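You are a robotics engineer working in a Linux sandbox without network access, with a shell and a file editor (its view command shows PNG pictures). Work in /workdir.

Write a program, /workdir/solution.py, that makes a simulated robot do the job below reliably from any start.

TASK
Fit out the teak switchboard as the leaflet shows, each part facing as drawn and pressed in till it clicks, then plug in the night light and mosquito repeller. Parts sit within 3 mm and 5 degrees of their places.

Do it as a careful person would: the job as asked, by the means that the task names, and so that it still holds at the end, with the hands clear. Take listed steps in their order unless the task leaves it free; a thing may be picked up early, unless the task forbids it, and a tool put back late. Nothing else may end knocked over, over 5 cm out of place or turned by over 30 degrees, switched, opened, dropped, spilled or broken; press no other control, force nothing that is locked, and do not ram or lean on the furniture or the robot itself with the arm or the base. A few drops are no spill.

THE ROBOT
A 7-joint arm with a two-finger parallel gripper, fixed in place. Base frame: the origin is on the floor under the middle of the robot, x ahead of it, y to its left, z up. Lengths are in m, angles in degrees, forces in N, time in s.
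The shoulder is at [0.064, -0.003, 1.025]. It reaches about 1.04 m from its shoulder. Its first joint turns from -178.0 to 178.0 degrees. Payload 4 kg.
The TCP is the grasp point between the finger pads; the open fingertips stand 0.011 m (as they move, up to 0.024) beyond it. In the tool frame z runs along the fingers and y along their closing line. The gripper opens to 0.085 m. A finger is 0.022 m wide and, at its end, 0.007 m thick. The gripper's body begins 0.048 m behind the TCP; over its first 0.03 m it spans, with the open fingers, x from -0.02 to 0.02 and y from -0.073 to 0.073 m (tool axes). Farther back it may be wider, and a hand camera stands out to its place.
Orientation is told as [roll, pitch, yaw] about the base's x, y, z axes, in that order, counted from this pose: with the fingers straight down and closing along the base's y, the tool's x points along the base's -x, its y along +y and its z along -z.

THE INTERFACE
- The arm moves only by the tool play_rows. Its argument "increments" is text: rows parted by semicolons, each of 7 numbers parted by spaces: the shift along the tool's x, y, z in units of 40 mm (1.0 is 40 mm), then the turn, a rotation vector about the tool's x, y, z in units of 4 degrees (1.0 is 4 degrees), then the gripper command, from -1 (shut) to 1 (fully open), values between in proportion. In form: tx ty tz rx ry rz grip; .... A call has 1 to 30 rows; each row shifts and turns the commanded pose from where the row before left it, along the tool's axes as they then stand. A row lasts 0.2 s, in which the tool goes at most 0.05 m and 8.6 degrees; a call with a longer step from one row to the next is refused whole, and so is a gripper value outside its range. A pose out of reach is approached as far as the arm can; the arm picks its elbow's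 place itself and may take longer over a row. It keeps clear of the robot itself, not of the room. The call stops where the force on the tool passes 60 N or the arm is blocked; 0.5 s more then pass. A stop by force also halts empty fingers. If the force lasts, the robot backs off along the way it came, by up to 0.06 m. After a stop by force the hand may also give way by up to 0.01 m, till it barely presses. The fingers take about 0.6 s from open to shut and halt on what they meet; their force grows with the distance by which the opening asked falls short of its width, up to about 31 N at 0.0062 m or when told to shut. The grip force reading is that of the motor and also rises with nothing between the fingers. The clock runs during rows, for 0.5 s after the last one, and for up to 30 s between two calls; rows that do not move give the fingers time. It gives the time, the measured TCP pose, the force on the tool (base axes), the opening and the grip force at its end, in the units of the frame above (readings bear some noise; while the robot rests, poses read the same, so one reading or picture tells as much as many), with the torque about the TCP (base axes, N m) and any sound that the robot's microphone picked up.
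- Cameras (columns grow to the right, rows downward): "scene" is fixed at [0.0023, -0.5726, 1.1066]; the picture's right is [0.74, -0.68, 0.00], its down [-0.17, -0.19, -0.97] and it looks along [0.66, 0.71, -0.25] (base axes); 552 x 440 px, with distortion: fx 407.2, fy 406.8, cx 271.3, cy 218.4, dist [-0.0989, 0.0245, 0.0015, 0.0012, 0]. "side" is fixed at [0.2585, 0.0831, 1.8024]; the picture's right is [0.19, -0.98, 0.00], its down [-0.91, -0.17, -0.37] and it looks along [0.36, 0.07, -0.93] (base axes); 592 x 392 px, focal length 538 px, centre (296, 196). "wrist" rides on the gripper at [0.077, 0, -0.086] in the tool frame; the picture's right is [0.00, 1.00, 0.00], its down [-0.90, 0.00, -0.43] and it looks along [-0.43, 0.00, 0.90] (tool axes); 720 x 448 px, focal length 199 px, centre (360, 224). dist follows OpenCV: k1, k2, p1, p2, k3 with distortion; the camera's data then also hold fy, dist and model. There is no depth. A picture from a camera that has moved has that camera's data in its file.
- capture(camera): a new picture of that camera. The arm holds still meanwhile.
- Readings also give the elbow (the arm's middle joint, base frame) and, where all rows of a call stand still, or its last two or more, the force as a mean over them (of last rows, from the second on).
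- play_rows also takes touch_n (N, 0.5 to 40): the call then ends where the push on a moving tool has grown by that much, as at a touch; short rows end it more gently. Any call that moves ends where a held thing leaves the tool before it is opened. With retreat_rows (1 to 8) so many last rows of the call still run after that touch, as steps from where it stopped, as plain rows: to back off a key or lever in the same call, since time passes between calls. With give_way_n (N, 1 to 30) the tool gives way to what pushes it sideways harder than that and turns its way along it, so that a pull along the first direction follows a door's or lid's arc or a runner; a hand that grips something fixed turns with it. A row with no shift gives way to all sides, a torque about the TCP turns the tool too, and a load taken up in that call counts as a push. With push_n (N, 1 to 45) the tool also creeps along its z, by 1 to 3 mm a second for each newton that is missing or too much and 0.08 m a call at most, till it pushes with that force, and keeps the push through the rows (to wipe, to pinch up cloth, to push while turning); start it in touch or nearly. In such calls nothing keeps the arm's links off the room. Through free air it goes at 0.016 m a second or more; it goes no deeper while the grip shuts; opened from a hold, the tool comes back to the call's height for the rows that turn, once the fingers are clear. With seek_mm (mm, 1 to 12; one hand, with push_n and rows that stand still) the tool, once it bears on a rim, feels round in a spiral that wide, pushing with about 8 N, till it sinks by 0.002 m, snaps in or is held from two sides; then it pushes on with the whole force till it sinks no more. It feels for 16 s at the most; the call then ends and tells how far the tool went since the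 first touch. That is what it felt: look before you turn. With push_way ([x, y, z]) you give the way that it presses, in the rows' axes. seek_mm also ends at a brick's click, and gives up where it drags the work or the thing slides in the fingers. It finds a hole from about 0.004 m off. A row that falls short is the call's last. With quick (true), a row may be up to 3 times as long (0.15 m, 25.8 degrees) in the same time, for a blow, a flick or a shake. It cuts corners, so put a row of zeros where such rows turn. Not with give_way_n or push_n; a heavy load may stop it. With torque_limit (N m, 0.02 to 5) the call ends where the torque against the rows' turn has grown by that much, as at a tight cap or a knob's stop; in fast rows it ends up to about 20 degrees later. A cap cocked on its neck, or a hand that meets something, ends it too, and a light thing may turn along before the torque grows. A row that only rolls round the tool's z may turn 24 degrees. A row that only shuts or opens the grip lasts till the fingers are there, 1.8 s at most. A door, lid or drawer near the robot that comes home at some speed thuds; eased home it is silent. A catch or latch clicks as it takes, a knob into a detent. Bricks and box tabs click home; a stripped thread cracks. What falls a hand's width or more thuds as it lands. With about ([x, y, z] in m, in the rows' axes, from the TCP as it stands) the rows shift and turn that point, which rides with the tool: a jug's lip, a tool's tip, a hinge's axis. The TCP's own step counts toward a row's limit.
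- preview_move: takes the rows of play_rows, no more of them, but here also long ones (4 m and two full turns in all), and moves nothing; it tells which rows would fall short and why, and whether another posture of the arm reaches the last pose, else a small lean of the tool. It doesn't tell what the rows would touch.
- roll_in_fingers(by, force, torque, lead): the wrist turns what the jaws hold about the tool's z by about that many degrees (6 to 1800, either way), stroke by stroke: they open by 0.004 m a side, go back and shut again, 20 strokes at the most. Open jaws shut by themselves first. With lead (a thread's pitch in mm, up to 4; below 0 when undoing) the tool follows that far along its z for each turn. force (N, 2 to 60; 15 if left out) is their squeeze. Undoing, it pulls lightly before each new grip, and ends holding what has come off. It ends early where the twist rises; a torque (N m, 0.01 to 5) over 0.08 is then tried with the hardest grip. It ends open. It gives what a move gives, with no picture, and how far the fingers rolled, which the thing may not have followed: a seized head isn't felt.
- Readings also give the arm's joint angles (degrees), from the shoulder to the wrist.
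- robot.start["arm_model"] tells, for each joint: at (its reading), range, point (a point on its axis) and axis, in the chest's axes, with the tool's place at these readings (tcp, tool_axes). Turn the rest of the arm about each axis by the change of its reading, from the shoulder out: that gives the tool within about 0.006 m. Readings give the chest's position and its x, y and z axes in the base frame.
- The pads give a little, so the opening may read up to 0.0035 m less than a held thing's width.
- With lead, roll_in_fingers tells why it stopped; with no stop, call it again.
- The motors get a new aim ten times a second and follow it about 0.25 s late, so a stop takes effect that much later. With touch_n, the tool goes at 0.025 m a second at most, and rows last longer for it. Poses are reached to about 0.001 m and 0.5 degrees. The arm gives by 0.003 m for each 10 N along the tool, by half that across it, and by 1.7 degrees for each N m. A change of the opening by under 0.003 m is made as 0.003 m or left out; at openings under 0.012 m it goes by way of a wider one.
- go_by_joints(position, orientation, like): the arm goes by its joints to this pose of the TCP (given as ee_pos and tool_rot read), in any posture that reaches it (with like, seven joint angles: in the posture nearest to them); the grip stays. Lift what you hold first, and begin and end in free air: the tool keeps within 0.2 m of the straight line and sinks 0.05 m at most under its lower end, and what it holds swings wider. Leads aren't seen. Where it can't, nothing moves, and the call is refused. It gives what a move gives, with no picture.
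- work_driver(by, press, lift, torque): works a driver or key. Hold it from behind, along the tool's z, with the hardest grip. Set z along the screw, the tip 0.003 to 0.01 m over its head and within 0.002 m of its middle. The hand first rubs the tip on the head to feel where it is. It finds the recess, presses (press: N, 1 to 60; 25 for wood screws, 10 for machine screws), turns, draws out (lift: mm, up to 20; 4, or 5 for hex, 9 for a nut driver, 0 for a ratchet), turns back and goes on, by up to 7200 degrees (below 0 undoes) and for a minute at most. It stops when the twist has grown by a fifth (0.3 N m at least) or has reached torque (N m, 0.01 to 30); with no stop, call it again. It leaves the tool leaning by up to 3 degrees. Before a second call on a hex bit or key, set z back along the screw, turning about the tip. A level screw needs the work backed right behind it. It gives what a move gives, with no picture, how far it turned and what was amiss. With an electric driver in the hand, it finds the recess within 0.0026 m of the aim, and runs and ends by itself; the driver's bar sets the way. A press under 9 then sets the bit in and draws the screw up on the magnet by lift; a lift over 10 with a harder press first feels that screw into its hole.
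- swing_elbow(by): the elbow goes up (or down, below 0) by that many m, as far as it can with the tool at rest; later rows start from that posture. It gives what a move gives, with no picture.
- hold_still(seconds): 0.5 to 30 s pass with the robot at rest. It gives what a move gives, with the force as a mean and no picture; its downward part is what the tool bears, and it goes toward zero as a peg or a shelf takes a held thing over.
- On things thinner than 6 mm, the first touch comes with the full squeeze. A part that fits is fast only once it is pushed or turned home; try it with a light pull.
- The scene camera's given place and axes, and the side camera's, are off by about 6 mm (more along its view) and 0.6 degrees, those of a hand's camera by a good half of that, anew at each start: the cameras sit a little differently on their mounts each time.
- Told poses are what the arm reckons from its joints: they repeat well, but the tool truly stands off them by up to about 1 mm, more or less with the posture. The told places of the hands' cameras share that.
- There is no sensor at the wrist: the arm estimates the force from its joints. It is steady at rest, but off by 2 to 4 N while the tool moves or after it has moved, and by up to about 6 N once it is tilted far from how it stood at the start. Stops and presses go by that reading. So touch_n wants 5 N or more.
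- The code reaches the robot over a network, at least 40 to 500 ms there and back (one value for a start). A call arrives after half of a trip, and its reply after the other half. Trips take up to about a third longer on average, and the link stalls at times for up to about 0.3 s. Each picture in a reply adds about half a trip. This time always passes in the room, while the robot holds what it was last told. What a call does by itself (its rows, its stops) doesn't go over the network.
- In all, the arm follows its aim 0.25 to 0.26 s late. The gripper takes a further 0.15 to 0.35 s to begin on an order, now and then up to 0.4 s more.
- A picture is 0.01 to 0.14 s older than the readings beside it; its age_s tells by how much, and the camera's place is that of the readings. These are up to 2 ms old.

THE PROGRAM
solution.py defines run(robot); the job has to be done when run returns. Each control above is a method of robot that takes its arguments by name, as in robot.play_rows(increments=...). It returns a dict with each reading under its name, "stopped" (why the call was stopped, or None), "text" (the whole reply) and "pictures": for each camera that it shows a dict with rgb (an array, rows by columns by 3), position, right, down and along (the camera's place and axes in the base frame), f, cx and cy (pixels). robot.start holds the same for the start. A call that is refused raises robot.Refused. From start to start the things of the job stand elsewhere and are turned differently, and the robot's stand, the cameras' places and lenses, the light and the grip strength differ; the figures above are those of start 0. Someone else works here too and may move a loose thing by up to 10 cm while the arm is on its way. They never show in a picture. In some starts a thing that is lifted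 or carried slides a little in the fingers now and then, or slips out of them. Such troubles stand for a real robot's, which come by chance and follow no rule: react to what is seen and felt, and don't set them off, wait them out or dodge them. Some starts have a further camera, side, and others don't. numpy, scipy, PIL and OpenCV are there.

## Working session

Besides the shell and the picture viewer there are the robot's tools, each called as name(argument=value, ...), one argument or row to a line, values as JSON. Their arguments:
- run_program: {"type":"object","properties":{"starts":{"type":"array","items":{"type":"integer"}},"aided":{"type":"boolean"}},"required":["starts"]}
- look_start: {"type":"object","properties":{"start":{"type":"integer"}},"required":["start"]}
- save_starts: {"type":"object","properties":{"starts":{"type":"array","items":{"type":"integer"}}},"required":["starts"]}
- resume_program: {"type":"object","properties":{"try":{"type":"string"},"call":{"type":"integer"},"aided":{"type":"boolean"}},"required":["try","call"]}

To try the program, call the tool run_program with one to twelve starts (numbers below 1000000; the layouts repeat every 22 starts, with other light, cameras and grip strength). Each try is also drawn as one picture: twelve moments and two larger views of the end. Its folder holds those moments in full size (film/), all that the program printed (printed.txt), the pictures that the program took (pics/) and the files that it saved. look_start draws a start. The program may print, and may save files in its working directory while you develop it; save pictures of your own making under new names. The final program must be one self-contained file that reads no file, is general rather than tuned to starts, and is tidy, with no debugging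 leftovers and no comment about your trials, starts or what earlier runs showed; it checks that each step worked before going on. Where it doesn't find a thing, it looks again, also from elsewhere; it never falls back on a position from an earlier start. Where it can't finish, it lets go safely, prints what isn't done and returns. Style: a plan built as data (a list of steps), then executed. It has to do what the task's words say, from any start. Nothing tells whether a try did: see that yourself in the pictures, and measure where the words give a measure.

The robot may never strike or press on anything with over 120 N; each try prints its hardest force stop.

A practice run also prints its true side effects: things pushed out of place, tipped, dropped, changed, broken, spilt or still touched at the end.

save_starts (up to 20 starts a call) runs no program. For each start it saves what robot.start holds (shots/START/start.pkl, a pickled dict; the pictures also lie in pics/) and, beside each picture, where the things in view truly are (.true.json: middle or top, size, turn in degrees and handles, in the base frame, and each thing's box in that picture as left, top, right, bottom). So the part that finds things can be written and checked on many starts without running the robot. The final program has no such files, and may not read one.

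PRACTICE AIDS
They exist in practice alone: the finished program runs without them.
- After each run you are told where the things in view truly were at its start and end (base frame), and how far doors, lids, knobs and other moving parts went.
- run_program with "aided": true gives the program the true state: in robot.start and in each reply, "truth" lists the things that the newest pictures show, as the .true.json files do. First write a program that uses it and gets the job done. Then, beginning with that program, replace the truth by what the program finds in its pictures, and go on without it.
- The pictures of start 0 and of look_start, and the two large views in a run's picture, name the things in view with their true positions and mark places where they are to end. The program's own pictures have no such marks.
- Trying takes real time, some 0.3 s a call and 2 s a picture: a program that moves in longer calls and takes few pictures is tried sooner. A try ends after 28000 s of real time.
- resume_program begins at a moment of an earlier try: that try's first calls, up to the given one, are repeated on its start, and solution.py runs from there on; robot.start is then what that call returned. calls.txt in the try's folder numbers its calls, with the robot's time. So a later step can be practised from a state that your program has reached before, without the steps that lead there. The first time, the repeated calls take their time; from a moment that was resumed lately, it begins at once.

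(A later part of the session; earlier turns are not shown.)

```bash
cd /workdir && cat src/30_arm.py src/40_plan.py
```

```text
# ---------------------------------------------------------------- arm

TOOL_ZERO = np.diag([-1.0, 1.0, -1.0])


def read_pose(reading):
    rotation = Rotation.from_euler("xyz", reading["tool_rot"], degrees=True).as_matrix()
    return pose(reading["ee_pos"], rotation @ TOOL_ZERO)


def aim(heading, lean=0.0):
    """Tool axes: fingers down, the camera on the side of the heading, the fingers leaning that way (degrees)."""
    return turn(Z, heading) @ turn(Y, -lean) @ np.diag([1.0, -1.0, -1.0])


class Kinematics:
    """The arm's joints, from the model that the robot gives at the start."""

    def __init__(self, start):
        model = start["arm_model"]
        self.zero, self.limits = np.radians(model["at"]), np.radians(model["range"])
        self.points = np.array(model["point"]) + start["chest position"]
        self.axes = unit(np.array(model["axis"]))
        self.cross = np.array([np.cross(np.eye(3), axis) for axis in self.axes])
        self.tool = read_pose(start)
        self.shoulder = self.points[1]
        self.upper = np.linalg.norm(self.points[3] - self.points[1])
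        self.fore = np.linalg.norm(self.points[5] - self.points[3])
        self.hand = np.linalg.norm(self.tool[:3, 3] - self.points[5])

    def forward(self, joints):
        T, points, axes = np.eye(4), [], []
        for point, axis, K, angle in zip(self.points, self.axes, self.cross, joints - self.zero):
            points.append(apply(T, point))
            axes.append(T[:3, :3] @ axis)
            R = np.eye(3) + np.sin(angle) * K + (1 - np.cos(angle)) * K @ K
            T = T @ pose(point - R @ point, R)
        return T @ self.tool, np.array(points), np.array(axes)

    def postures(self, goals):
        """For many tool poses, nearly the joints that reach them with the elbow up."""
        wrist = goals[:, :3, 3] - self.hand * goals[:, :3, 2] - self.shoulder
        span = np.linalg.norm(wrist, axis=1)
        bend = np.arccos(np.clip((span ** 2 - self.upper ** 2 - self.fore ** 2) / (2 * self.upper * self.fore), -1, 1))
        swing = np.arctan2(wrist[:, 1], wrist[:, 0])
        lift = np.arccos(wrist[:, 2] / span) - np.arcsin(self.fore * np.sin(bend) / span)
        R = Rotation.from_euler("ZY", np.c_[swing, lift + bend]).inv().as_matrix() @ goals[:, :3, :3]
        return np.c_[swing, lift, 0 * lift, bend, -np.arctan2(R[:, 1, 2], R[:, 0, 2]),
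                     np.arccos(R[:, 2, 2].clip(-1, 1)), np.arctan2(R[:, 2, 1], R[:, 2, 0])]

    def strain(self, goals):
        """A cost for poses near the joints' ends or with a straight wrist; infinite for those out of reach."""
        bend, roll, pitch, spin = np.degrees(abs(self.postures(goals)[:, 3:])).T
        twist = np.minimum(np.maximum(roll, spin), 180 - np.minimum(roll, spin))
        cost = 2 * (ramp(bend, 35, 15) + ramp(bend, 125, 138) + ramp(pitch, 100, 110)) + 5 * ramp(pitch, 30, 8)
        return np.where((bend > 15) & (bend < 138) & (pitch < 110) & (twist < 168), cost + 4 * ramp(twist, 155, 168), np.inf)

    def raised(self, goal, height):
        """The pose lifted to a height, and drawn in if the arm does not reach that far up there."""
        up, inward = shifted(goal, Z * max(0, height - goal[2, 3])), unit((self.shoulder - goal[:3, 3]) * [1, 1, 0])
        tries = np.array([shifted(up, inward * by) for by in np.arange(0, 0.1, 0.01)])
        return tries[np.isfinite(self.strain(tries)).argmax()]

    def solve(self, goal, near):
        """The joints for a pose that are nearest to the given ones and well within their ranges, or None."""
        straight, found = self.postures(goal[None])[0], []
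        for joints in (straight, straight * [1, 1, 1, 1, 1, -1, 1] + [0, 0, 0, 0, np.pi, 0, np.pi]):
            joints = self.polish(joints, goal)
            if joints is not None:
                spare = np.degrees(np.ptp(self.limits, axis=1) / 2 - abs(joints - self.limits.mean(1)))
                if spare.min() > 3:
                    way = abs(joints - near) @ [1, 1, 1, 1, 1, 1, 0.3] + abs(joints[4])
                    found.append((way + 20 * ramp(spare[[4, 6]].min(), 15, 3), joints))
        return min(found, key=lambda pair: pair[0])[1] if found else None

    def polish(self, joints, goal):
        for _ in range(12):
            reached, points, axes = self.forward(joints)
            twist = Rotation.from_matrix(goal[:3, :3] @ reached[:3, :3].T).as_rotvec()
            error = np.r_[goal[:3, 3] - reached[:3, 3], 0.3 * twist]
            if np.linalg.norm(error) < 3e-4:
                return wrap(joints)
            J = np.vstack([np.cross(axes, reached[:3, 3] - points).T, 0.3 * axes.T]) * [1, 1, 0.3, 1, 1, 1, 1]
            joints = joints + J.T @ np.linalg.solve(J @ J.T + 1e-5 * np.eye(6), error) * [1, 1, 0.3, 1, 1, 1, 1]
        return None


def wrap(angle):
    return (angle + np.pi) % (2 * np.pi) - np.pi


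class Arm:
    """The robot's controls in terms of tool poses."""

    def __init__(self, robot):
        self.robot, self.kinematics, self.grip, self.clicked = robot, Kinematics(robot.start), 1.0, False
        self.take(robot.start)

    def take(self, reading):
        self.reading, self.tool = reading, read_pose(reading)
        self.joints, self.opening = np.radians(reading["joint angles"]), reading["opening"]
        self.clicked |= any(word in str(reading.get("heard")) for word in ("snap", "click"))
        return reading

    def rows(self, start, goal, step):
        distance, angle = apart(start, goal)
        count = int(max(1, np.ceil(distance / step), np.ceil(angle / min(8.0, 1 + 500 * step))))
        poses = [between(start, goal, i / count) for i in range(count + 1)]
        return [to_twist(inverse(a) @ b) for a, b in zip(poses, poses[1:])]

    def play(self, rows, **options):
        """Play rows of shift and turn; tell whether they were stopped."""
        scale = np.repeat([1 / 0.04, np.degrees(1) / 4], 3)
        lines = [" ".join(f"{v:.5f}" for v in (*(row * scale), self.grip)) for row in rows]
        for first in range(0, len(lines), 30):
            if self.take(self.robot.play_rows(increments="; ".join(lines[first:first + 30]), **options))["stopped"]:
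                return True
        return False

    def glide(self, *goals, step=0.03, rest=1, **options):
        """Go along straight lines; tell whether something stopped the tool."""
        poses = [self.tool, *goals]
        rows = [row for a, b in zip(poses, poses[1:]) for row in self.rows(a, b, step)]
        return self.play(rows + [np.zeros(6)] * rest, **options)

    def settle(self, goal, lift=6 * MM):
        """Come to a pose exactly. The joints stick on tiny moves, so each try comes down from above."""
        for _ in range(3):
            self.glide(shifted(goal, Z * lift), goal, step=2 * MM, rest=2)
            off = goal[:3, 3] - self.tool[:3, 3]
            if np.linalg.norm(off[:2]) < 0.35 * MM and abs(off[2]) < MM and apart(goal, self.tool)[1] < 0.5:
                return

    def swing(self, goal, joints):
        angles = Rotation.from_matrix(goal[:3, :3] @ TOOL_ZERO).as_euler("xyz", degrees=True)
        try:
            return self.take(self.robot.go_by_joints(position=goal[:3, 3].tolist(), orientation=angles.tolist(),
                                                     like=np.degrees(joints).tolist()))["stopped"]
        except self.robot.Refused:
            return self.glide(goal)

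    def must(self, stopped):
        if stopped:
            raise Trouble(f"the arm was stopped: {self.reading['stopped']}")

    def open_to(self, opening):
        grip = float(np.clip(opening / 0.0425 - 1, -1, 1))
        if grip != self.grip:
            self.grip = grip
            self.play([np.zeros(6)])


# ---------------------------------------------------------------- room to move

def hand_room(narrow, wide):
    """Boxes (middle, half size) round the hand between two openings; all but the fingers get room to spare."""
    both = np.reshape([hand_boxes(narrow), hand_boxes(wide)], (2, -1, 3, 2)) * MM
    low, high = both[..., 0].min(0), both[..., 1].max(0)
    half = (high - low) / 2
    half[2:] += 4 * MM
    return np.stack([(low + high) / 2, half], axis=1)


class Obstacles:
    """Things as boxes."""

    def __init__(self, things):
        solids = [(thing.pose, solid) for thing in things for solid in thing.model.solids if not solid.mark]
        self.middles = np.reshape([apply(at, solid.middle) for at, solid in solids], (-1, 3))
        self.axes = np.reshape([at[:3, :3] for at, _ in solids], (-1, 3, 3))
        self.halves = np.reshape([solid.half for _, solid in solids], (-1, 3))
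        self.extents = np.einsum("mij,mj->mi", abs(self.axes), self.halves)

    def gaps(self, tools, rooms, way=np.zeros(3), far=0.012):
        """For each tool pose the least gap, up to far, that boxes riding with it leave while it goes a way."""
        rooms = np.broadcast_to(rooms, (len(tools), *rooms.shape[-3:]))
        way, gaps = np.broadcast_to(way, (len(tools), 3)) / 2, np.full(len(tools), far)
        middles = np.einsum("nij,nkj->nki", tools[:, :3, :3], rooms[:, :, 0]) + (tools[:, :3, 3] + way)[:, None]
        extents = np.einsum("nij,nkj->nki", abs(tools[:, :3, :3]), rooms[:, :, 1]) + abs(way)[:, None] + far
        for middle, axes, half, extent in zip(self.middles, self.axes, self.halves, self.extents):
            n, k = np.nonzero(np.all(abs(middles - middle) < extents + extent, axis=2))
            if len(n):
                edges = tools[n, :3, :3].transpose(0, 2, 1) @ axes
                across = np.cross(np.eye(3)[:, None], edges[:, None]).reshape(-1, 9, 3)
                normals = unit(np.concatenate([np.eye(3) + 0 * edges, edges, across + 1e-7 * Z], axis=1))
                between_middles = abs(normals @ ((middles[n, k] - middle) @ axes)[..., None])
                own = abs(normals @ edges.transpose(0, 2, 1)) @ rooms[n, k, 1, :, None]
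                swept = abs(normals @ (way[n] @ axes)[..., None])
                np.minimum.at(gaps, n, ((between_middles - own - swept)[..., 0] - abs(normals) @ half).max(1))
        return gaps


# ---------------------------------------------------------------- ways to hold and to turn a part

class Grasps:
    """Ways to hold a part: the tool's poses in the part's frame, the widths held, the openings to come with."""

    def __init__(self, rows):
        self.rows = rows
        self.poses, self.widths, self.openings, self.costs = map(np.array, zip(*rows))
        pairs = list(zip(self.widths.round(4), self.openings.round(4)))
        rooms = {pair: hand_room(*pair) for pair in set(pairs)}
        self.rooms = np.array([rooms[pair] for pair in pairs])


FINGER_PLAY = 9 * MM
PLANE = np.array(list(itertools.product(range(-31, 32, 2), [0], range(-41, 24, 2)))) * MM


def pinches(model, anchor, rotation, offsets):
    """For fingertips at some offsets from an anchor point: the tool's pose, the width held, the opening to come
    with, the area pinched flat, how far the two contacts lie out of line, and their distance from the anchor."""
    solids, reliefs = [solid for solid in model.solids if not solid.mark], []
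    for eye in (10 * Y, -10 * Y):
        nearness = cast(solids, anchor + rotation @ eye, (PLANE - eye) @ rotation.T)[1]
        reliefs.append(10 - 10 / np.maximum(nearness, 0.5))
    points = (model.points - anchor) @ rotation
    for tip in offsets:
        beyond = np.maximum(abs(PLANE[:, 0] - tip[0]) - 11 * MM, PLANE[:, 2] - tip[2])
        inner, standing, outer = (np.array([r[beyond < by * MM].max() for r in reliefs]) for by in (-2.9, 0.1, 2.1))
        if inner.min() > 0 and np.all(outer - inner < 2.5 * MM) and tip[2] - points[:, 2].min() < 0.06:
            left, right = ((beyond < 0.1 * MM) & (r > top - 0.7 * MM) for r, top in zip(reliefs, standing))
            width, middle = standing.sum(), (standing[0] - standing[1]) / 2
            skew = np.linalg.norm(PLANE[left, None] - PLANE[right], axis=2).min()
            yield (pose(anchor + rotation @ (tip + middle * Y - fingertip(width) * Z), rotation), width,
                   2 * abs(points[:, 1] - middle).max() + FINGER_PLAY, np.sum(left & right) * (2 * MM) ** 2, skew,
                   np.linalg.norm(PLANE[left].mean(0) + PLANE[right].mean(0)) / 2)


@cache
def grasps_of(name, rough=False):
    """Grasps square on a part's sides; or rough ones, askew or end to end, that will do to move it."""
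    model, rows = MODELS[name], []
    if name == "cover frame":
        width = 2 * model.high[1]
        return Grasps([(pose([side * 45 * MM, 0, fingertip(width) + height * MM], aim(90 - 90 * side)), width,
                        width + FINGER_PLAY, 0.2 * height) for side in (1, -1) for height in (2.5, 4.5)])
    anchors = [s.middle for s in model.solids if s.half.min() > 3.9 * MM and s.rounding < 10 * MM]
    offsets = np.array(list(itertools.product((-6, 0, 6), [0], (-4, -1, 1.2, 3.2, 5.2, 8, 11)))) * MM
    square = [(Y, aim(0)), (X, aim(90))]
    ways = [(axis, R @ turn(X, by)) for axis, R in square for by in (-24, -12, 12, 24)] + [(Z, turn(X, 90))]
    for (axis, R), anchor, angle in itertools.product(ways if rough else square, anchors, range(0, 360, 15 if rough else 10)):
        rows += pinches(model, anchor, turn(axis, angle) @ R, offsets)
    flipped, found = pose(rotation=turn(Z, 180)), []
    for tool, width, opening, area, skew, lever in rows:
        if opening < 0.08 and (skew < 0.3 * width if rough else area > 70 * MM ** 2):
            cost = 4 * ramp(area / MM ** 2, 280, 40) + lever / (8 * MM) + 12 * skew / width
            found += [(tool, width, opening, cost), (tool @ flipped, width, opening, cost)]
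    return Grasps(found)


def rests_of(model):
    """The poses in which a part can be laid down on the plane z = 0, about the origin."""
    rotations = [turn(Y, 90), turn(Y, -90)] + [turn(X, 90), turn(X, -90)] * bool(model.high[0] > 15 * MM)
    if not any(solid.colour == "brass" for solid in model.solids):
        rotations.append(np.eye(3))
    return [pose(-R @ model.middle * [1, 1, 0] - Z * (model.points @ R.T)[:, 2].min(), R) for R in rotations]


def way_out(tools):
    """The direction nearest to straight up in which the fingers slide off a thing between them."""
    closing = tools[..., :3, 1]
    return unit(Z - closing * closing[..., 2:])


Move = namedtuple("Move", "cost grasp place final")
NO_MOVE = Move(np.inf, None, None, False)


class Planner:
    """Chooses how to take a part and where to put it: in its seat, or on the mat to be taken in another way."""

    HANDLING = 8

    def __init__(self, kinematics, name, bench, firm, loose):
        self.kinematics, self.name, self.bench, self.things = kinematics, name, bench, firm + loose
        self.firm, self.loose, self.grasps = Obstacles(firm), Obstacles(loose), grasps_of(name)

    def costs(self, grasps, at, steepest=62):
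        """What it costs to have the hand on the part at a pose, for each grasp."""
        tools, costs = at @ grasps.poses, np.full(len(grasps.poses), np.inf)
        tilt = np.degrees(np.arccos(-tools[:, 2, 2].clip(-1, 1)))
        chosen = np.flatnonzero((tilt < steepest) & (abs(tools[:, 2, 1]) < 0.6))
        if len(chosen):
            tools, way = tools[chosen], 0.05 * way_out(tools[chosen])
            above = tools.copy()
            above[:, :3, 3] += way
            firm, loose = (things.gaps(tools, grasps.rooms[chosen], way) / MM for things in (self.firm, self.loose))
            costs[chosen] = (grasps.costs[chosen] + 5 * (tilt[chosen] / steepest) ** 3
                             + np.maximum(self.kinematics.strain(tools), self.kinematics.strain(above))
                             + np.where(firm > 0, 2 * ramp(firm, 4, 1.2) + 16 * ramp(firm, 1.2, 0), np.inf)
                             + np.where(loose > -6, 3 * ramp(loose, 8, 1) + 60 * ramp(loose, 1, -6), np.inf))
        return costs

    def seatings(self, grasps, seat, slack):
        """For each grasp the cost of seating the part and the pose at which to let go of it, up to slack too high."""
        choices = list(itertools.product(MODELS[self.name].same, np.arange(0, slack + 0.1, 2)))
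        places = np.array([seat @ pose(Z * height * MM) @ same for same, height in choices])
        costs = np.array([self.costs(grasps, place, 47) + 0.25 * height for place, (_, height) in zip(places, choices)])
        return costs.min(0), places[costs.argmin(0)]

    def stages(self, near):
        """Poses in which the part could lie at a few free spots of the mat."""
        x, y = np.meshgrid(np.arange(-400, 401, 20), np.arange(-140, 101, 20))
        points = apply(self.bench, np.c_[x.ravel(), y.ravel(), np.full(x.size, MAT_Z)] * MM)
        standing = Obstacles([Thing("stands", STANDS, self.bench), *(t for t in self.things if t.name != "bench")])
        free = standing.gaps(np.array([pose(point) for point in points]), np.array([[0.03 * Z, 0.03 * Z]]), far=0.07)
        merit = np.where(free > MODELS[self.name].radius + 4 * MM, free, -np.inf)
        reach = np.linalg.norm((points - self.kinematics.shoulder)[:, :2], axis=1)
        merit -= 0.02 * np.linalg.norm(points - near, axis=1) + 0.15 * abs(reach - 0.55)
        found = []
        while len(found) < 3 and merit.max() > -np.inf:
            found.append(points[merit.argmax()])
            merit[np.linalg.norm(points - found[-1], axis=1) < 0.08] = -np.inf
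        return [pose(point, turn(Z, heading)) @ rest for point in found for heading in range(0, 360, 30)
                for rest in rests_of(MODELS[self.name])]

    def choose(self, grasps, taking, seat, slack, near, direct=True):
        """The first move of the cheapest way to seat the part, given the cost of taking it with each grasp."""
        usable = np.flatnonzero(taking < taking.min() + 25)
        if not len(usable):
            return NO_MOVE
        grasps, taking, moves = Grasps([grasps.rows[k] for k in usable]), taking[usable], [NO_MOVE]
        if direct:
            seating, places = self.seatings(grasps, seat, slack)
            best = (taking + seating).argmin()
            moves.append(Move(taking[best] + seating[best], grasps.rows[best], places[best], True))
        if self.name != "cover frame" and moves[-1].cost > taking.min() + self.HANDLING + 4:
            stages = self.stages(near)
            handling = np.reshape([self.costs(self.grasps, stage) for stage in stages], (-1, len(self.grasps.rows)))
            to_go = (handling + self.seatings(self.grasps, seat, slack)[0]).min(1, initial=1e3)
            for _ in range(2):
                onward = (handling + to_go[:, None]).min(0, initial=1e3) + self.HANDLING
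                to_go = np.minimum(to_go, (handling + onward).min(1, initial=1e3))
            for stage, rest in zip(stages, to_go):
                total = taking + self.costs(grasps, stage, 62 if len(taking) > 1 else 72)
                moves.append(Move(total.min() + self.HANDLING + rest, grasps.rows[total.argmin()], stage, False))
        return min(moves, key=lambda move: move.cost)

    def fetch(self, part, seat, slack, failed, direct=True):
        """The best move from where a part lies; tool poses that have failed are shunned."""
        best = NO_MOVE
        for rough in (False, True):
            grasps = grasps_of(self.name, rough)
            taking = self.costs(grasps, part.pose) + 6 * rough
            for tool in failed:
                others = inverse(tool) @ part.pose @ grasps.poses
                taking += 8 * ((np.linalg.norm(others[:, :3, 3], axis=1) < 0.02) & (others[:, 2, 2] > 0.95))
            best = min(best, self.choose(grasps, taking, seat, slack, part.middle, direct and not rough),
                       key=lambda move: move.cost)
            if best.cost < np.inf and taking.min() < 8 or self.name == "cover frame":
                break
        return best
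```

```bash
cd /workdir && cat src/50_look.py
```

```text
# ---------------------------------------------------------------- going about and looking

FRAME = "cover frame"
CALIBRATION = ((0, 150, 90, 22), (20, 150, 0, 0), (60, 100, 0, -25), (-20, 150, 180, 0), (-60, 100, 180, -25))
SURVEY = ((-360, 0), (-180, 0), (180, 0), (360, 0), (520, -100), (360, -160), (180, -160), (0, -160), (-180, -160),
          (-360, -160))
ON_THE_MAT = spread((4, 4, 0.15), (0.05, 0.05, 2))


def facing_away(at):
    """A level pose, turned round if need be so that its y points away from the robot."""
    return at @ pose(rotation=turn(Z, 180 * (at[:3, 1] @ at[:3, 3] < 0)))


class Lookout:
    """What is known of the table, and the ways to go about over it and to learn more."""

    def __init__(self, robot, wanted):
        self.arm, self.wanted = Arm(robot), list(wanted)
        self.camera = Camera(robot.start["pictures"]["wrist"], self.arm.tool)
        self.board, self.bench, self.loose, self.held, self.stale = None, None, [], None, False

    def firm(self):
        return [self.board, *fixtures(self.bench)] if self.board else []

    def things(self, but=None):
        return [thing for thing in self.firm() + self.loose if thing is not but]

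    def room(self):
        """Boxes round the hand and what it holds; the pose of a held thing is kept in the tool's axes."""
        room = hand_room(self.arm.opening, self.arm.opening)
        if self.held:
            points = apply(self.held.pose, self.held.model.points)
            room = np.vstack([room, [[(points.min(0) + points.max(0)) / 2, np.ptp(points, axis=0) / 2]]])
        return room

    def travel(self, goal):
        """Go up no more than needed, across as the joints like it, and down to the goal."""
        arm, kinematics, obstacles, room = self.arm, self.arm.kinematics, Obstacles(self.things()), self.room()
        for height in min(arm.tool[2, 3], goal[2, 3]) + np.arange(0, 0.35, 0.015):
            start, end = kinematics.raised(arm.tool, height), kinematics.raised(goal, height)
            first, last = kinematics.polish(arm.joints, start), kinematics.solve(end, arm.joints)
            if first is not None and last is not None:
                count = 2 + int(max(abs(last - first) * [22, 20, 12, 14, 10, 12, 7.5]))
                path = np.array([kinematics.forward(joints)[0] for joints in np.linspace(first, last, count)])
                flips = first[5] * last[5] < 0
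                if obstacles.gaps(path, room, far=0.06).min() > (0.05 if flips else 0.012):
                    break
        else:
            raise Trouble("there is no free way for the hand")
        if apart(arm.tool, start)[0] > 2 * MM:
            arm.must(arm.glide(start, rest=0))
        arm.must(arm.swing(end, last) if flips else arm.glide(*path[1:-1], end, step=0.04))
        if apart(arm.tool, end)[1] > 3:
            arm.must(arm.glide(kinematics.raised(arm.tool, height + 0.05)))
            arm.must(arm.swing(kinematics.raised(goal, height + 0.05), last))
        if flips or apart(arm.tool, goal)[0] > 2 * MM:
            arm.must(arm.glide(goal, step=0.02))

    def snap(self):
        picture = self.arm.robot.capture(camera="wrist")["pictures"]["wrist"]
        return View(self.camera, picture, self.arm.tool, self.arm.opening)

    def snap_from(self, x, y, z, heading, lean):
        """A picture from a place over the mat (mm), in a list; the list is empty if the arm does not get there."""
        for more in (0, 10, 20):
            tool = pose(rotation=aim(heading, lean + more))
            tool = self.bench @ shifted(tool, np.array([x, y, z]) * MM - apply(tool, self.camera.place[:3, 3]))
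            if np.isfinite(self.arm.kinematics.strain(tool[None])[0]):
                self.travel(tool)
                return [self.snap()]
        return []

    def snap_of(self, point, heading, rise):
        """A close picture of a point from about this heading and rise (degrees), with little turning of the wrist."""
        tools, costs = [], []
        for R in (aim(h, lean) for h in range(0, 360, 30) for lean in (-30, -15, 0, 15, 30)):
            turning = apart(pose(rotation=R), pose(rotation=self.arm.tool[:3, :3]))[1]
            for aside, higher in itertools.product((0, -30, 30), (0, 12, 24, 36)):
                way = turn(Z, heading + aside) @ turn(Y, -rise - higher) @ X
                x, y, z = -way @ R
                if -0.06 * z < -x < 0.45 * z and abs(y) < 0.55 * z:
                    for distance in (0.115, 0.13, 0.15, 0.18, 0.22):
                        tools.append(pose(point + distance * way - R @ self.camera.place[:3, 3], R))
                        costs.append(distance / 0.025 + turning / 70 + abs(aside) / 30 + higher / 10)
        tools = np.array(tools)
        clear = Obstacles(self.things()).gaps(tools, self.room(), far=0.025) > 0.02
        costs = np.where(clear, costs + self.arm.kinematics.strain(tools), np.inf)
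        if costs.min() == np.inf:
            raise Trouble("there is no room to take a close look")
        self.travel(tools[costs.argmin()])
        return self.snap()

    def find_case(self):
        """Look down on the room from several places until the case shows."""
        self.board = None
        for heading, reach in itertools.product((10, 45, -25, 80, -60), (0.56, 0.46)):
            self.travel(pose(turn(Z, heading) @ [reach, 0, 1.06], aim(heading, 25)))
            views = [self.snap()]
            case = find_long(Thing("board", CASE, np.eye(4)), views, [],
                             sweep(CASE, views, np.arange(0.66, 0.92, 0.02), 6 * MM), spread(30, (0.3, 0.3, 10)))
            if case:
                self.bench = facing_away(level(case.pose, case.pose[2, 3]))
                self.board = case.at(self.bench)
                return
        raise Trouble("the switchboard is nowhere to be seen")

    def get_bearings(self):
        """Find the case, learn the camera's error from it and from a touch on its rim, and find all the parts."""
        self.find_case()
        views = sum((self.snap_from(x, 0, z, heading, lean) for x, z, heading, lean in CALIBRATION), [])
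        self.camera.balance(views, self.firm())
        guesses = [self.bench @ pose(Z * up, turn(Z, way)) for way in (0, 180) for up in (0, 0.012, -0.012)]
        self.learn(views, max((calibrate(self.board.at(at), views) for at in guesses), key=lambda found: found[2]))
        height = self.touch(self.bench @ pose([0, -32 * MM, 0]), 0, 0.03, 6)
        if abs(height) > 0.024:
            raise Trouble("the case is not where it was seen")
        height += self.bench[2, 3]
        views += self.tour()
        self.camera.doubt = 1.2
        self.learn(views, calibrate(self.board, views, height))
        bench = Thing("bench", BENCH, self.bench)
        self.bench = level(fit(bench, views, [self.board], ON_THE_MAT).pose, height)
        self.take_stock(views)

    def learn(self, views, calibration):
        self.board, self.camera.error, share = calibration
        if share < 0.7:
            raise Trouble("the pictures of the case disagree")
        self.bench = facing_away(self.board.pose)
        for view in views:
            view.correct(self.camera)

    def touch(self, spot, opening, above, force):
        """Bring the fingertips down on a level spot until they push with a force; returns their height over it."""
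        tools = np.array([spot @ pose(Z * fingertip(opening), aim(heading)) for heading in (0, 180)])
        tool = min(tools, key=lambda T: apart(T, self.arm.tool)[1])
        self.travel(shifted(tool, Z * (above + 4 * MM)))
        self.arm.open_to(opening)
        self.arm.settle(shifted(tool, Z * (above - 4 * MM)))
        self.arm.glide(shifted(tool, -Z * (above + force / 1200)), step=3 * MM, rest=0, touch_n=force)
        height = self.arm.tool[2, 3] - tool[2, 3]
        self.arm.glide(shifted(self.arm.tool, Z * 0.025), rest=0)
        return height

    def tour(self, shift=0):
        self.arm.open_to(0.085)
        return sum((self.snap_from(x + shift, y + shift / 2, 180, 90, 12) for x, y in SURVEY), [])

    def take_stock(self, views):
        """Strike out the loose parts that are gone from their places, and search the views for those missing."""
        for thing in list(self.loose):
            if thing.name == FRAME or not still_there(thing, views, self.things(thing)):
                self.loose.remove(thing)
        if FRAME in self.wanted:
            self.loose += self.find_frame(views)
        missing = Counter(name for name in self.wanted if name != FRAME) - Counter(t.name for t in self.loose)
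        self.loose += find_parts(missing.elements(), views, self.things(), self.bench)

    def find_frame(self, views):
        frame, tops = Thing(FRAME, MODELS[FRAME], np.eye(4)), self.bench[2, 3] + np.array([MAT_Z + 20, MAT_Z + 12, 20]) * MM
        found = find_long(frame, views, self.things(), sweep(frame.model, views, tops, 3 * MM), spread((10, 10, 4), (0.5, 3, 4)))
        return [found] if found else []

    def follow_board(self, views):
        """Keep up with the board, which is loose on the mat; tell whether it shows about where it was."""
        others = self.things(self.board)
        board = fit(self.board, views, others, ON_THE_MAT, reaches=(5, 3, 2, 2))
        found = outline_share(board, views, others, 100) > 0.6
        if found:
            self.board = board.at(level(board.pose, self.bench[2, 3]))
        return found

    def survey(self, shift):
        """Look over the whole table again."""
        views = self.tour(shift)
        if not self.follow_board(views):
            top = [self.board.pose[2, 3]]
            board = find_long(self.board, views, fixtures(self.bench), sweep(self.board.model, views, top, 4 * MM),
                              spread((15, 15, 0.15), (0.05, 0.05, 6)))
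            if not board:
                raise Trouble("the switchboard is out of sight")
            self.board = board.at(level(board.pose, self.bench[2, 3]))
        self.take_stock(views)
        self.stale = False

    def miss(self, thing):
        """Strike out a thing that is not at its place; it may be anywhere now."""
        self.loose.remove(thing)
        self.stale = True
        return Trouble(f"the {thing.name} is not where it was")

    def renew(self, thing, seen):
        """Note a better sighting of a thing, which from now on comes first among its like."""
        self.loose.remove(thing)
        self.loose.insert(0, seen)

    def inspect(self, part):
        """Look at a loose part from three sides. Returns it as it lies, the views, and whether its facing is sure."""
        self.arm.open_to(0.085)
        others = self.things(part)
        if part.name == FRAME:
            views = [self.snap_of(apply(part.pose, [x, 0, 0]), heading_of(part.middle) + 180, 65) for x in (-0.08, 0.08)]
            found, lead = find_long(part, views, others, [part.pose], spread(6, (0.5, 3, 4))), np.inf
        else:
            heading = heading_of(part.pose[:3, 2 if abs(part.pose[2, 2]) < 0.8 else 1])
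            views = [self.snap_of(part.middle, heading + by, rise) for by, rise in ((0, 42), (90, 60), (180, 42))]
            found, lead = identify(part, views, others)
        if not found:
            raise self.miss(part)
        self.renew(part, found)
        self.check_neighbours(found.middle, views)
        return found, views, lead > 1e-5

    def check_neighbours(self, point, views):
        """Make sure of the things near a point: one that has gone may be in the way."""
        for thing in self.loose:
            near = thing.name != FRAME and np.linalg.norm(thing.middle - point) < 0.15
            if near and not still_there(thing, views, self.things(thing)):
                raise self.miss(thing)
```

```bash
cd /workdir && cat src/60_job.py; cat dev_log.py dev_res.py ana.py rp.py b.sh
```

```text
# ---------------------------------------------------------------- the work

Fitting = namedtuple("Fitting", "level entry slack")
Press = namedtuple("Press", "x opening top")
Step = namedtuple("Step", "part slot fitting presses")

FEELING_ABOUT = ((0, 0), (0, 0), (1.5, 0), (-1.5, 0), (0, 1.5), (0, -1.5), (3, 0), (-3, 0))


class Fitter(Lookout):
    """Fetches the parts and fits them."""

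    def __init__(self, robot, plan):
        super().__init__(robot, [step.part for step in plan])
        self.failed, self.grasp, self.taken_at, self.pressings = [], None, None, 0

    def seat(self, step):
        return self.board.pose @ pose(np.array([SLOT_X[step.slot - 1] if step.slot else 0, 0, step.fitting.level]) * MM)

    def offset(self, step, at):
        """How a part's pose differs from its seat: the shift (mm) along the board's axes and the angle."""
        seat = self.seat(step)
        return apply(inverse(seat), at[:3, 3]) / MM, min(apart(seat @ same, at)[1] for same in MODELS[step.part].same)

    def planner(self, name, but=None):
        return Planner(self.arm.kinematics, name, self.bench, self.firm(), [t for t in self.loose if t is not but])

    def present_grasp(self):
        return Grasps([(inverse(self.held.pose), *self.grasp[1:])])

    def pick(self, part, views, grasp):
        """Look once more from just over the part, take it and lift it."""
        arm, (hold, width, opening, _) = self.arm, grasp
        tool = part.pose @ hold
        self.failed.append(tool)
        up = way_out(tool)
        self.travel(shifted(tool, 0.045 * up))
        view, others = self.snap(), self.things(part)
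        if not still_there(part, [view], others):
            raise self.miss(part)
        self.renew(part, fit(part, [*views, view], others, spread(2, 3), reaches=(3, 2)))
        part = self.loose[0]
        tool, obstacles = part.pose @ hold, Obstacles(others)
        roomy = [more for more in (0.008, 0.004) if opening + more < 0.085
                 and obstacles.gaps(tool[None], hand_room(width, opening + more), 0.05 * up)[0] > 1.5 * MM]
        arm.open_to(opening + max(roomy, default=0))
        arm.glide(shifted(tool, 0.03 * up), tool, step=4 * MM, touch_n=9)
        if apart(arm.tool, tool)[0] > 3 * MM:
            arm.glide(shifted(tool, 0.05 * up))
            raise Trouble(f"the fingers met something on their way to the {part.name}")
        arm.open_to(0)
        if not width - 7 * MM < arm.opening < width + 3 * MM:
            arm.open_to(opening)
            arm.glide(shifted(tool, 0.05 * up))
            raise Trouble(f"the fingers missed the {part.name}")
        self.failed.pop()
        self.loose.remove(part)
        hold = hold @ pose(apply(inverse(tool), arm.tool[:3, 3]) * [1, 0, 1])
        self.held, self.grasp, self.taken_at = part.at(inverse(hold)), (hold, *grasp[1:]), part.pose
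        arm.glide(shifted(arm.tool, 0.02 * up), shifted(arm.tool, 0.05 * up), step=0.01)

    def look_at_held(self):
        """See how the held part sits in the fingers. Returns it as it is in the room, and the view."""
        name, view = self.held.name, self.snap()
        if self.arm.opening < self.grasp[1] - 9 * MM:
            self.held, self.stale = None, True
            raise Trouble(f"the {name} slipped out of the fingers")
        part, share = fit_held([self.held.at(view.tool @ at) for at in (inverse(self.grasp[0]), self.held.pose)], view)
        self.held = part.at(inverse(view.tool) @ part.pose)
        view.cover(part)
        return part, view

    def let_go(self):
        arm, part = self.arm, self.held.at(self.arm.tool @ self.held.pose)
        arm.open_to(self.grasp[2] - MM)
        self.held = None
        self.loose.insert(0, part)
        arm.glide(shifted(arm.tool, 0.05 * way_out(arm.tool)), step=0.012)
        return part

    def lay_down(self, place):
        """Set the held part on the mat until it touches, and let go."""
        self.travel(shifted(place, 0.04 * Z) @ inverse(self.held.pose))
        part, view = self.look_at_held()
        self.check_neighbours(part.middle, [view])
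        tool = shifted(self.arm.tool, Z * (place[2, 3] + (part.model.points @ place[2, :3]).min()
                                           - apply(part.pose, part.model.points)[:, 2].min()))
        self.arm.glide(shifted(tool, 0.015 * Z), shifted(tool, -6 * MM * Z), step=4 * MM, rest=0, touch_n=6)
        return self.let_go()

    def release_height(self, step, seated):
        """How high (mm) over its seat the part, as it is held, has to be let go for the hand to touch nothing."""
        planner, grasp, heights = self.planner(step.part), self.present_grasp(), np.arange(step.fitting.slack + 2.1)
        costs = [planner.costs(grasp, shifted(seated, Z * height * MM), 55)[0] + 0.25 * height for height in heights]
        if min(costs) == np.inf:
            raise Trouble(f"the {step.part} has shifted too far in the fingers")
        return heights[np.argmin(costs)]

    def line_up(self, step, same, aside):
        """Hold the part just over its seat's mouth, lined up by sight. Returns the pose it is to go down to."""
        views = []
        for attempt in range(4):
            part, view = self.look_at_held()
            views.append(view)
            if not self.follow_board(views):
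                self.stale = True
                raise Trouble("the switchboard is not where it was")
            seated = self.seat(step) @ pose(np.array([*aside, 0]) * MM) @ same
            lowest = shifted(seated, Z * self.release_height(step, self.seat(step) @ same) * MM)
            over = shifted(seated, Z * (step.fitting.entry + 5) * MM)
            if attempt and abs(apply(over, part.model.points) - apply(part.pose, part.model.points))[:, :2].max() < 0.6 * MM:
                break
            self.arm.settle(over @ inverse(self.held.pose))
        return lowest

    def insert(self, step, place):
        """Let the held part into its seat as far as the fingers can go with it, and let go."""
        arm, fitting = self.arm, step.fitting
        same = min(MODELS[step.part].same, key=lambda T: apart(self.seat(step) @ T, place)[1])
        self.travel(shifted(place, Z * (fitting.entry + 18) * MM) @ inverse(self.held.pose))
        for aside in FEELING_ABOUT:
            lowest = self.line_up(step, same, aside)
            over, arm.clicked = arm.tool, False
            arm.glide(shifted(lowest, -4 * MM * Z) @ inverse(self.held.pose), step=2 * MM, rest=0, touch_n=11)
            release, height = (self.offset(step, at)[0][2] for at in (lowest, arm.tool @ self.held.pose))
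            if height < fitting.entry - 6:
                if release < 0.5:
                    arm.glide(shifted(arm.tool, -0.035 * Z), step=3 * MM, rest=0, touch_n=30)
                return self.let_go()
            arm.glide(over, step=5 * MM)
        raise Trouble(f"the {step.part} does not go in")

    def press_home(self, step):
        """Press on both ends of the part with the fingertips, and hear or feel that it is all the way in."""
        self.pressings += 1
        if not step.presses:
            raise Trouble(f"the {step.part} is not home")
        for press in step.presses:
            spot = self.seat(step) @ pose(np.array([press.x, 0, press.top]) * MM)
            for force in (28, 40):
                self.arm.clicked = False
                height = self.touch(spot, press.opening * MM, (step.fitting.entry + 4) * MM, force)
                if abs(height) < (3.5 if self.arm.clicked else 1.5) * MM:
                    break
            else:
                raise Trouble(f"the {step.part} is not home")

    def confirm(self, step, part):
        """See that the part is in its seat, and from now on count it as part of the board."""
        view = self.snap()
        self.follow_board([view])
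        seated, others = part.at(self.seat(step)), self.things(part)
        shift, angle = self.offset(step, fit(seated, [view], others, spread(2, 3)).pose)
        if not still_there(seated, [view], others) or np.linalg.norm(shift) > 3 or angle > 5:
            raise Trouble(f"the {step.part} does not sit right")
        by = apply(inverse(self.board.pose), seated.pose[:3, 3])
        self.board.model = Model(self.board.model.solids + [solid.moved(by) for solid in part.model.solids])
        self.loose.remove(part)
        self.wanted.remove(step.part)

    def advance(self, step, part):
        """Bring a part one move nearer to its seat; tell whether it is fitted."""
        part, views, sure = self.inspect(part)
        shift, angle = self.offset(step, part.pose)
        started = np.hypot(*shift[:2]) < 3 and shift[2] < step.fitting.entry - 4 and angle < 8
        home = started and shift[2] < 1.5 and self.pressings
        if not home and (not started or self.pressings > 1 or not step.presses):
            move = self.planner(step.part, part).fetch(part, self.seat(step), step.fitting.slack * (not started),
                                                       self.failed, sure)
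            if not move.grasp:
                self.loose.append(self.loose.pop(0))
                raise Trouble(f"there is no room to take the {step.part}")
            self.pick(part, views, move.grasp)
            if not move.final:
                self.lay_down(move.place)
                return False
            part, self.pressings = self.insert(step, move.place), 0
            home = self.arm.clicked and self.offset(step, part.pose)[0][2] < 2.5 and step.part != FRAME
        if not home:
            self.press_home(step)
        self.confirm(step, part)
        return True

    def free_hand(self, step):
        """Put down whatever the hand still holds: at a free spot, or else where it came from."""
        if self.held:
            move = self.planner(step.part).choose(self.present_grasp(), np.zeros(1), self.seat(step),
                                                  step.fitting.slack, self.arm.tool[:3, 3], direct=False)
            self.lay_down(move.place if move.grasp else self.taken_at)

    def carry_out(self, step):
        troubles = self.pressings = 0
        for _ in range(14):
            try:
                self.free_hand(step)
                if self.stale or not any(thing.name == step.part for thing in self.loose):
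                    self.survey(-30 * (troubles % 3))
                parts = [thing for thing in self.loose if thing.name == step.part]
                if not parts:
                    raise Trouble(f"the {step.part} is nowhere to be seen")
                if self.advance(step, parts[0]):
                    return
            except Trouble as trouble:
                print(f"{step.part}: {trouble}")
                troubles += 1
                self.stale |= troubles % 3 == 0
        raise Trouble(f"the {step.part} could not be fitted")

    def stand_clear(self):
        self.arm.open_to(0.085)
        self.arm.glide(self.arm.kinematics.raised(self.arm.tool, max(self.arm.tool[2, 3] + 0.03, 1.0)))


# ---------------------------------------------------------------- the plan

MODULE, RIM, CAP = Fitting(0, 20, 10), Fitting(0, 18, 0), Fitting(16, 11, 2)
PLUG, LAMP = Fitting(16, 14, 4), Fitting(16, 14, 0)
PLAN = [
    *(Step("rocker", slot, MODULE, [Press(0, 39, 16)]) for slot in (3, 4, 6, 8)),
    Step("fuse module", 1, MODULE, [Press(0, 33, 16)]),
    Step("indicator", 2, MODULE, [Press(0, 34, 16)]),
    Step("fan regulator", 5, MODULE, [Press(0, 33, 16)]),
    Step("two-pin socket", 7, MODULE, [Press(0, 33, 16)]),
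    Step("three-pin socket", 9, MODULE, [Press(0, 33, 16)]),
    Step(FRAME, None, RIM, [Press(x, 49, 12) for x in (0, -110, 110)]),
    Step("regulator cap", 5, CAP, [Press(0, 13, 18)]),
    Step("fuse carrier", 1, PLUG, [Press(0, 20, 24)]),
    Step("night light", 7, LAMP, []),
    Step("mosquito repeller", 9, PLUG, [Press(0, 13, 36)]),
]


def run(robot):
    fitter, to_do = Fitter(robot, PLAN), list(PLAN)
    try:
        fitter.get_bearings()
        while to_do:
            fitter.carry_out(to_do[0])
            to_do.pop(0)
    except Trouble as trouble:
        print(f"Stopped: {trouble}. Not done: {', '.join(step.part for step in to_do)}.")
    fitter.stand_clear()

# ---- DEV ONLY
import pickle,time,os,traceback,functools
np.set_printoptions(suppress=True,linewidth=200,precision=1)
LOG=open('log.txt','w'); ST=dict(n=0,t=0,truth=[],t0=time.time(),views=[],pics=0)
def log(*a): print(f"{ST['n']:4d} {ST['t']:5.0f}",*a,file=LOG,flush=True)
def tw(T): return (to_twist(T)*[1e3,1e3,1e3,57.3,57.3,57.3]).round(1)
KEY={'rocker':'rocker','fuse module':'fuse module','indicator':'indicator','fan regulator':'fan','two-pin socket':'two-pin','three-pin socket':'three-pin','cover frame':'cover','regulator cap':'regulator cap','fuse carrier':'porcelain','night light':'night','mosquito repeller':'mosq','board':'teak'}
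def err(th):
    c=[t for t in ST['truth'] if t['name'].startswith(KEY[th.name])]
    if not c: return ''
    m=th.middle if th.name!='board' else apply(th.pose,CASE.middle)
    t=min(c,key=lambda t:np.linalg.norm(t['centre']-m))
    return f"ERR {((m-t['centre'])*1e3).round(1)} tilt {np.degrees(np.arccos(np.clip(th.pose[2,2],-1,1))):.1f}/{t['tilt']} yaw {heading_of(th.pose[:3,0]):.1f}/{t['yaw']}"
class Spy:
    def __init__(s,r): s.r,s.start,s.Refused=r,r.start,r.Refused
    def __getattr__(s,name):
        f=getattr(s.r,name)
        def g(**k):
            ST['n']+=1
            try: r=f(**k)
            except s.Refused as e: log('REFUSED',name,e); raise
            ST['t']=r.get('time_s',ST['t'])
            if name=='capture': ST['truth']=r.get('truth',[]); ST['pics']+=1
            if r.get('heard'): log('  heard',r['heard'])
            if r.get('stopped') and 'as much as was asked' not in r['stopped']: log('  STOP',name,r['stopped'][:150],r.get('contact_force'))
            if name=='go_by_joints': log('  swing',np.round(k['like']),np.round(r['joint angles']))
            return r
        return g
def hook(cls,name,after):
    f=getattr(cls,name)
    def g(self,*a,**k):
        r=f(self,*a,**k); after(self,r,*a,**k); return r
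    setattr(cls,name,g)
def tilt(T): return round(np.degrees(np.arccos(np.clip(-T[2,2],-1,1))))
hook(Lookout,'get_bearings',lambda s,r:log('bearings',tw(s.camera.error),s.board.pose[:3,3]*1e3,err(s.board),'bench',tw(inverse(s.board.pose)@s.bench),len(s.loose)))
hook(Lookout,'learn',lambda s,r,v,c:log('learn',tw(c[1]),round(c[2],2)))
hook(Lookout,'survey',lambda s,r,*a:log('survey',len(s.loose),len(s.wanted)))
hook(Lookout,'inspect',lambda s,r,p:log('inspect',p.name,(apply(inverse(s.bench),r[0].middle)*1e3).round(),'moved',np.round(np.multiply(apart(p.pose,r[0].pose),[1e3,1]),1),err(r[0]),r[2]))
hook(Lookout,'touch',lambda s,r,*a:log('touch',round(r*1e3,1)))
hook(Lookout,'follow_board',lambda s,r,v:log('    board',r,tw(inverse(s.bench)@s.board.pose)[[0,1,5]]))
hook(Planner,'fetch',lambda s,m,p,seat,*a:m.grasp and log('plan',round(m.cost,1),'w',round(m.grasp[1]*1e3),'c',round(m.grasp[3],1),'y',m.grasp[0][:3,1],tilt(p.pose@m.grasp[0]),'>',tilt(m.place@m.grasp[0]),'final' if m.final else 'stage',(apply(inverse(seat if m.final else s.bench),m.place[:3,3])*1e3).round(),'ptilt',180-tilt(m.place)))
hook(Fitter,'pick',lambda s,r,p,v,g:log('picked',round(s.arm.opening*1e3,1),'refit',tw(inverse(p.pose)@s.taken_at),'short',(s.held.pose-inverse(g[0]))[:3,3]*1e3))
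hook(Fitter,'let_go',lambda s,r:log('let go',tw(inverse(s.board.pose)@r.pose),s.arm.clicked))
hook(Fitter,'confirm',lambda s,r,st,p:log('FITTED',st.part,err(p.at(s.seat(st))),'real',round(time.time()-ST['t0']),'cpu',round(time.process_time()),'pics',ST['pics']))
_fh=fit_held
def fit_held(g,view):
    r,sh=_fh(g,view); c=inverse(view.tool); part=g[0]
    t=[t for t in ST['truth'] if t['name'].startswith(KEY[r.name])]; t=t and min(t,key=lambda t:np.linalg.norm(t['centre']-r.middle))
    log('    held d',(apply(c,r.middle)-apply(c,part.middle))*1e3,tw(c@r.pose@inverse(part.pose)@view.tool)[3:],'true d',t and (apply(c,t['centre'])-apply(c,part.middle))*1e3,'sh',round(sh,2),err(r)); return r,sh
_id=identify
def identify(part,views,others):
    r=_id(part,views,others); log('    lead',round(r[1]*1e5,1),'share',r[0] and round(outline_share(r[0],views,others),2)); return r
_off=Fitter.offset
def offset(s,st,at):
    r=_off(s,st,at)
    if np.linalg.norm(r[0])<35: log('      off',r[0],round(r[1],1))
    return r
Fitter.offset=offset
_init=Trouble.__init__
def tinit(s,*a): log('TROUBLE',*a); _init(s,*a)
Trouble.__init__=tinit
def dump(s,name):
    d={k:v for k,v in s.__dict__.items() if k not in('arm','camera')}
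    def plain(t): return t and (t.name,t.pose)
    d.update(board=plain(s.board),loose=[plain(t) for t in s.loose],held=plain(s.held))
    d['truth']=ST['truth']; d['tool']=s.arm.tool
    pickle.dump((d,s.camera.error,ST.get('mat'),s.camera.place,s.arm.kinematics.__dict__,s.arm.grip,s.arm.opening),open(name,'wb'))
_ct=colour_table
def colour_table(m,*a): ST['mat']=m; return _ct(m,*a)
_snap=Lookout.snap
def snap(s):
    os.makedirs('st',exist_ok=True); v=_snap(s); dump(s,f"st/{ST['n']:04d}.pkl"); return v
Lookout.snap=snap
_run=run
def run(robot):
    try: _run(Spy(robot))
    except Exception: log(traceback.format_exc()); raise
    finally: log('END real',round(time.time()-ST['t0']),'cpu',round(time.process_time()),'pics',ST['pics'])

def restore(robot,path):
    d,error,mat,place,kin,grip,opening=pickle.load(open(path,'rb'))
    L=Fitter.__new__(Fitter); L.__dict__.update(d); cam=Camera.__new__(Camera); cam.error,cam.place,cam.doubt,cam.table=error,place,1.2,colour_table(mat); L.camera=cam
    mk=lambda t:t and Thing(t[0],MODELS[t[0]],t[1])
    L.loose=[mk(t) for t in d['loose']]; L.held=mk(d['held']); sol=list(CASE.solids)
    for st in PLAN[:len(PLAN)-len(d['wanted'])]: sol+=[s.moved(np.array([SLOT_X[st.slot-1] if st.slot else 0,0,st.fitting.level])*MM) for s in MODELS[st.part].solids]
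    L.board=Thing('board',Model(sol),d['board'][1])
    a=L.arm=Arm.__new__(Arm); a.robot=Spy(robot); a.kinematics=Kinematics.__new__(Kinematics); a.kinematics.__dict__.update(kin); a.grip=grip; a.clicked=False
    a.take(robot.hold_still(seconds=0.5)); return L
import re,sys,numpy as np,collections
np.set_printoptions(suppress=True,precision=1,linewidth=200)
for run in sys.argv[1:]:
    print('==',run); name=''; D=[]; out=''
    for l in open(f'runs/{run}/log.txt'):
        w=l[11:].strip(); arr=[np.array(x.split(),float) for x in re.findall(r'\[([-\d. e]+)\]',w)]
        if w.startswith('inspect'): name=w[8:w.index('[')-1]
        if w.startswith('held') and len(arr)>2: D.append((arr[0],arr[1],arr[2],float(re.search(r'sh ([-\d.]+)',w)[1])))
        if w.startswith('plan'): out+=' |'+re.sub(r'.*\] (\d+) > (\d+) (\w)\w+.*',r'\1>\2\3',w)
        if w.startswith('let go') and D:
            d,r,t,s=D[-1]; out+=f' n{len(D)} d{d[[0,2]]}r{r[1]:.0f} e{(d-t)[[0,2]]} s{s}'; D=[]
            if out.split('|')[-1].split()[0][-1]=='f': out+=f' y{arr[0][1]} z{arr[0][2]}'
        if w.startswith('touch'): out+=' t'+w.split()[1]
        if w.startswith('heard'): out+=' '+w.split()[1].upper()
        if w.startswith(('TROUBLE','REFUSED','STOP')): out+=' !'+w[:50]+'!'
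        if w.startswith('survey'): out+=' SURVEY'
        if w.startswith(('FITTED','END','bearings')): print(l[:4],name[:7],out[:420],w if not w.startswith('FIT') else ''); out=''
"replay helper: state + view at a capture call"
from lib import *
from PIL import Image
_tables={}
def load(run,n):
    run=glob.glob(f'runs/{run}*')[0] if not os.path.isdir(f'runs/{run}') else f'runs/{run}'
    d,error,mat,place,kin,grip,opening=pickle.load(open(f'{run}/st/{n:04d}.pkl','rb'))
    L=Fitter.__new__(Fitter); L.__dict__.update(d); cam=copy(CAM0); cam.error,cam.place,cam.doubt=error,place,1.2
    key=tuple(mat)
    if key not in _tables: _tables[key]=colour_table(mat)
    cam.table=_tables[key]; L.camera=cam
    mk=lambda t:t and Thing(t[0],MODELS[t[0]],t[1])
    L.loose=[mk(t) for t in d['loose']]; L.held=mk(d['held'])
    if d['board']:
        sol=list(CASE.solids)
        for st in PLAN[:len(PLAN)-len(d['wanted'])]: sol+=[s.moved(np.array([SLOT_X[st.slot-1] if st.slot else 0,0,st.fitting.level])*MM) for s in MODELS[st.part].solids]
        L.board=Thing('board',Model(sol),d['board'][1])
    L.arm=Arm.__new__(Arm); L.arm.kinematics=Kinematics.__new__(Kinematics); L.arm.kinematics.__dict__.update(kin); L.arm.opening=opening
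    f=sorted(glob.glob(f'{run}/pics/*_wrist.png'),key=lambda f:int(os.path.basename(f).split('_')[0]))[1+caps(run[5:]).index(n)]; p=json.load(open(f[:-3]+'json')); p['rgb']=np.array(Image.open(f).convert('RGB'))
    v=View(cam,p,d.get('tool',told_pose(p)@inverse(place)),opening); L.arm.tool=v.tool
    return L,v
def caps(run):
    run=glob.glob(f'runs/{run}*')[0]; return sorted(int(f[:-4]) for f in os.listdir(run+'/st'))
#!/bin/bash
cd /workdir; cat src/[0-9]*.py > solution.py; for f in "$@"; do cat $f >> solution.py; done; python3 -c "import solution" && rm -f log.txt
```

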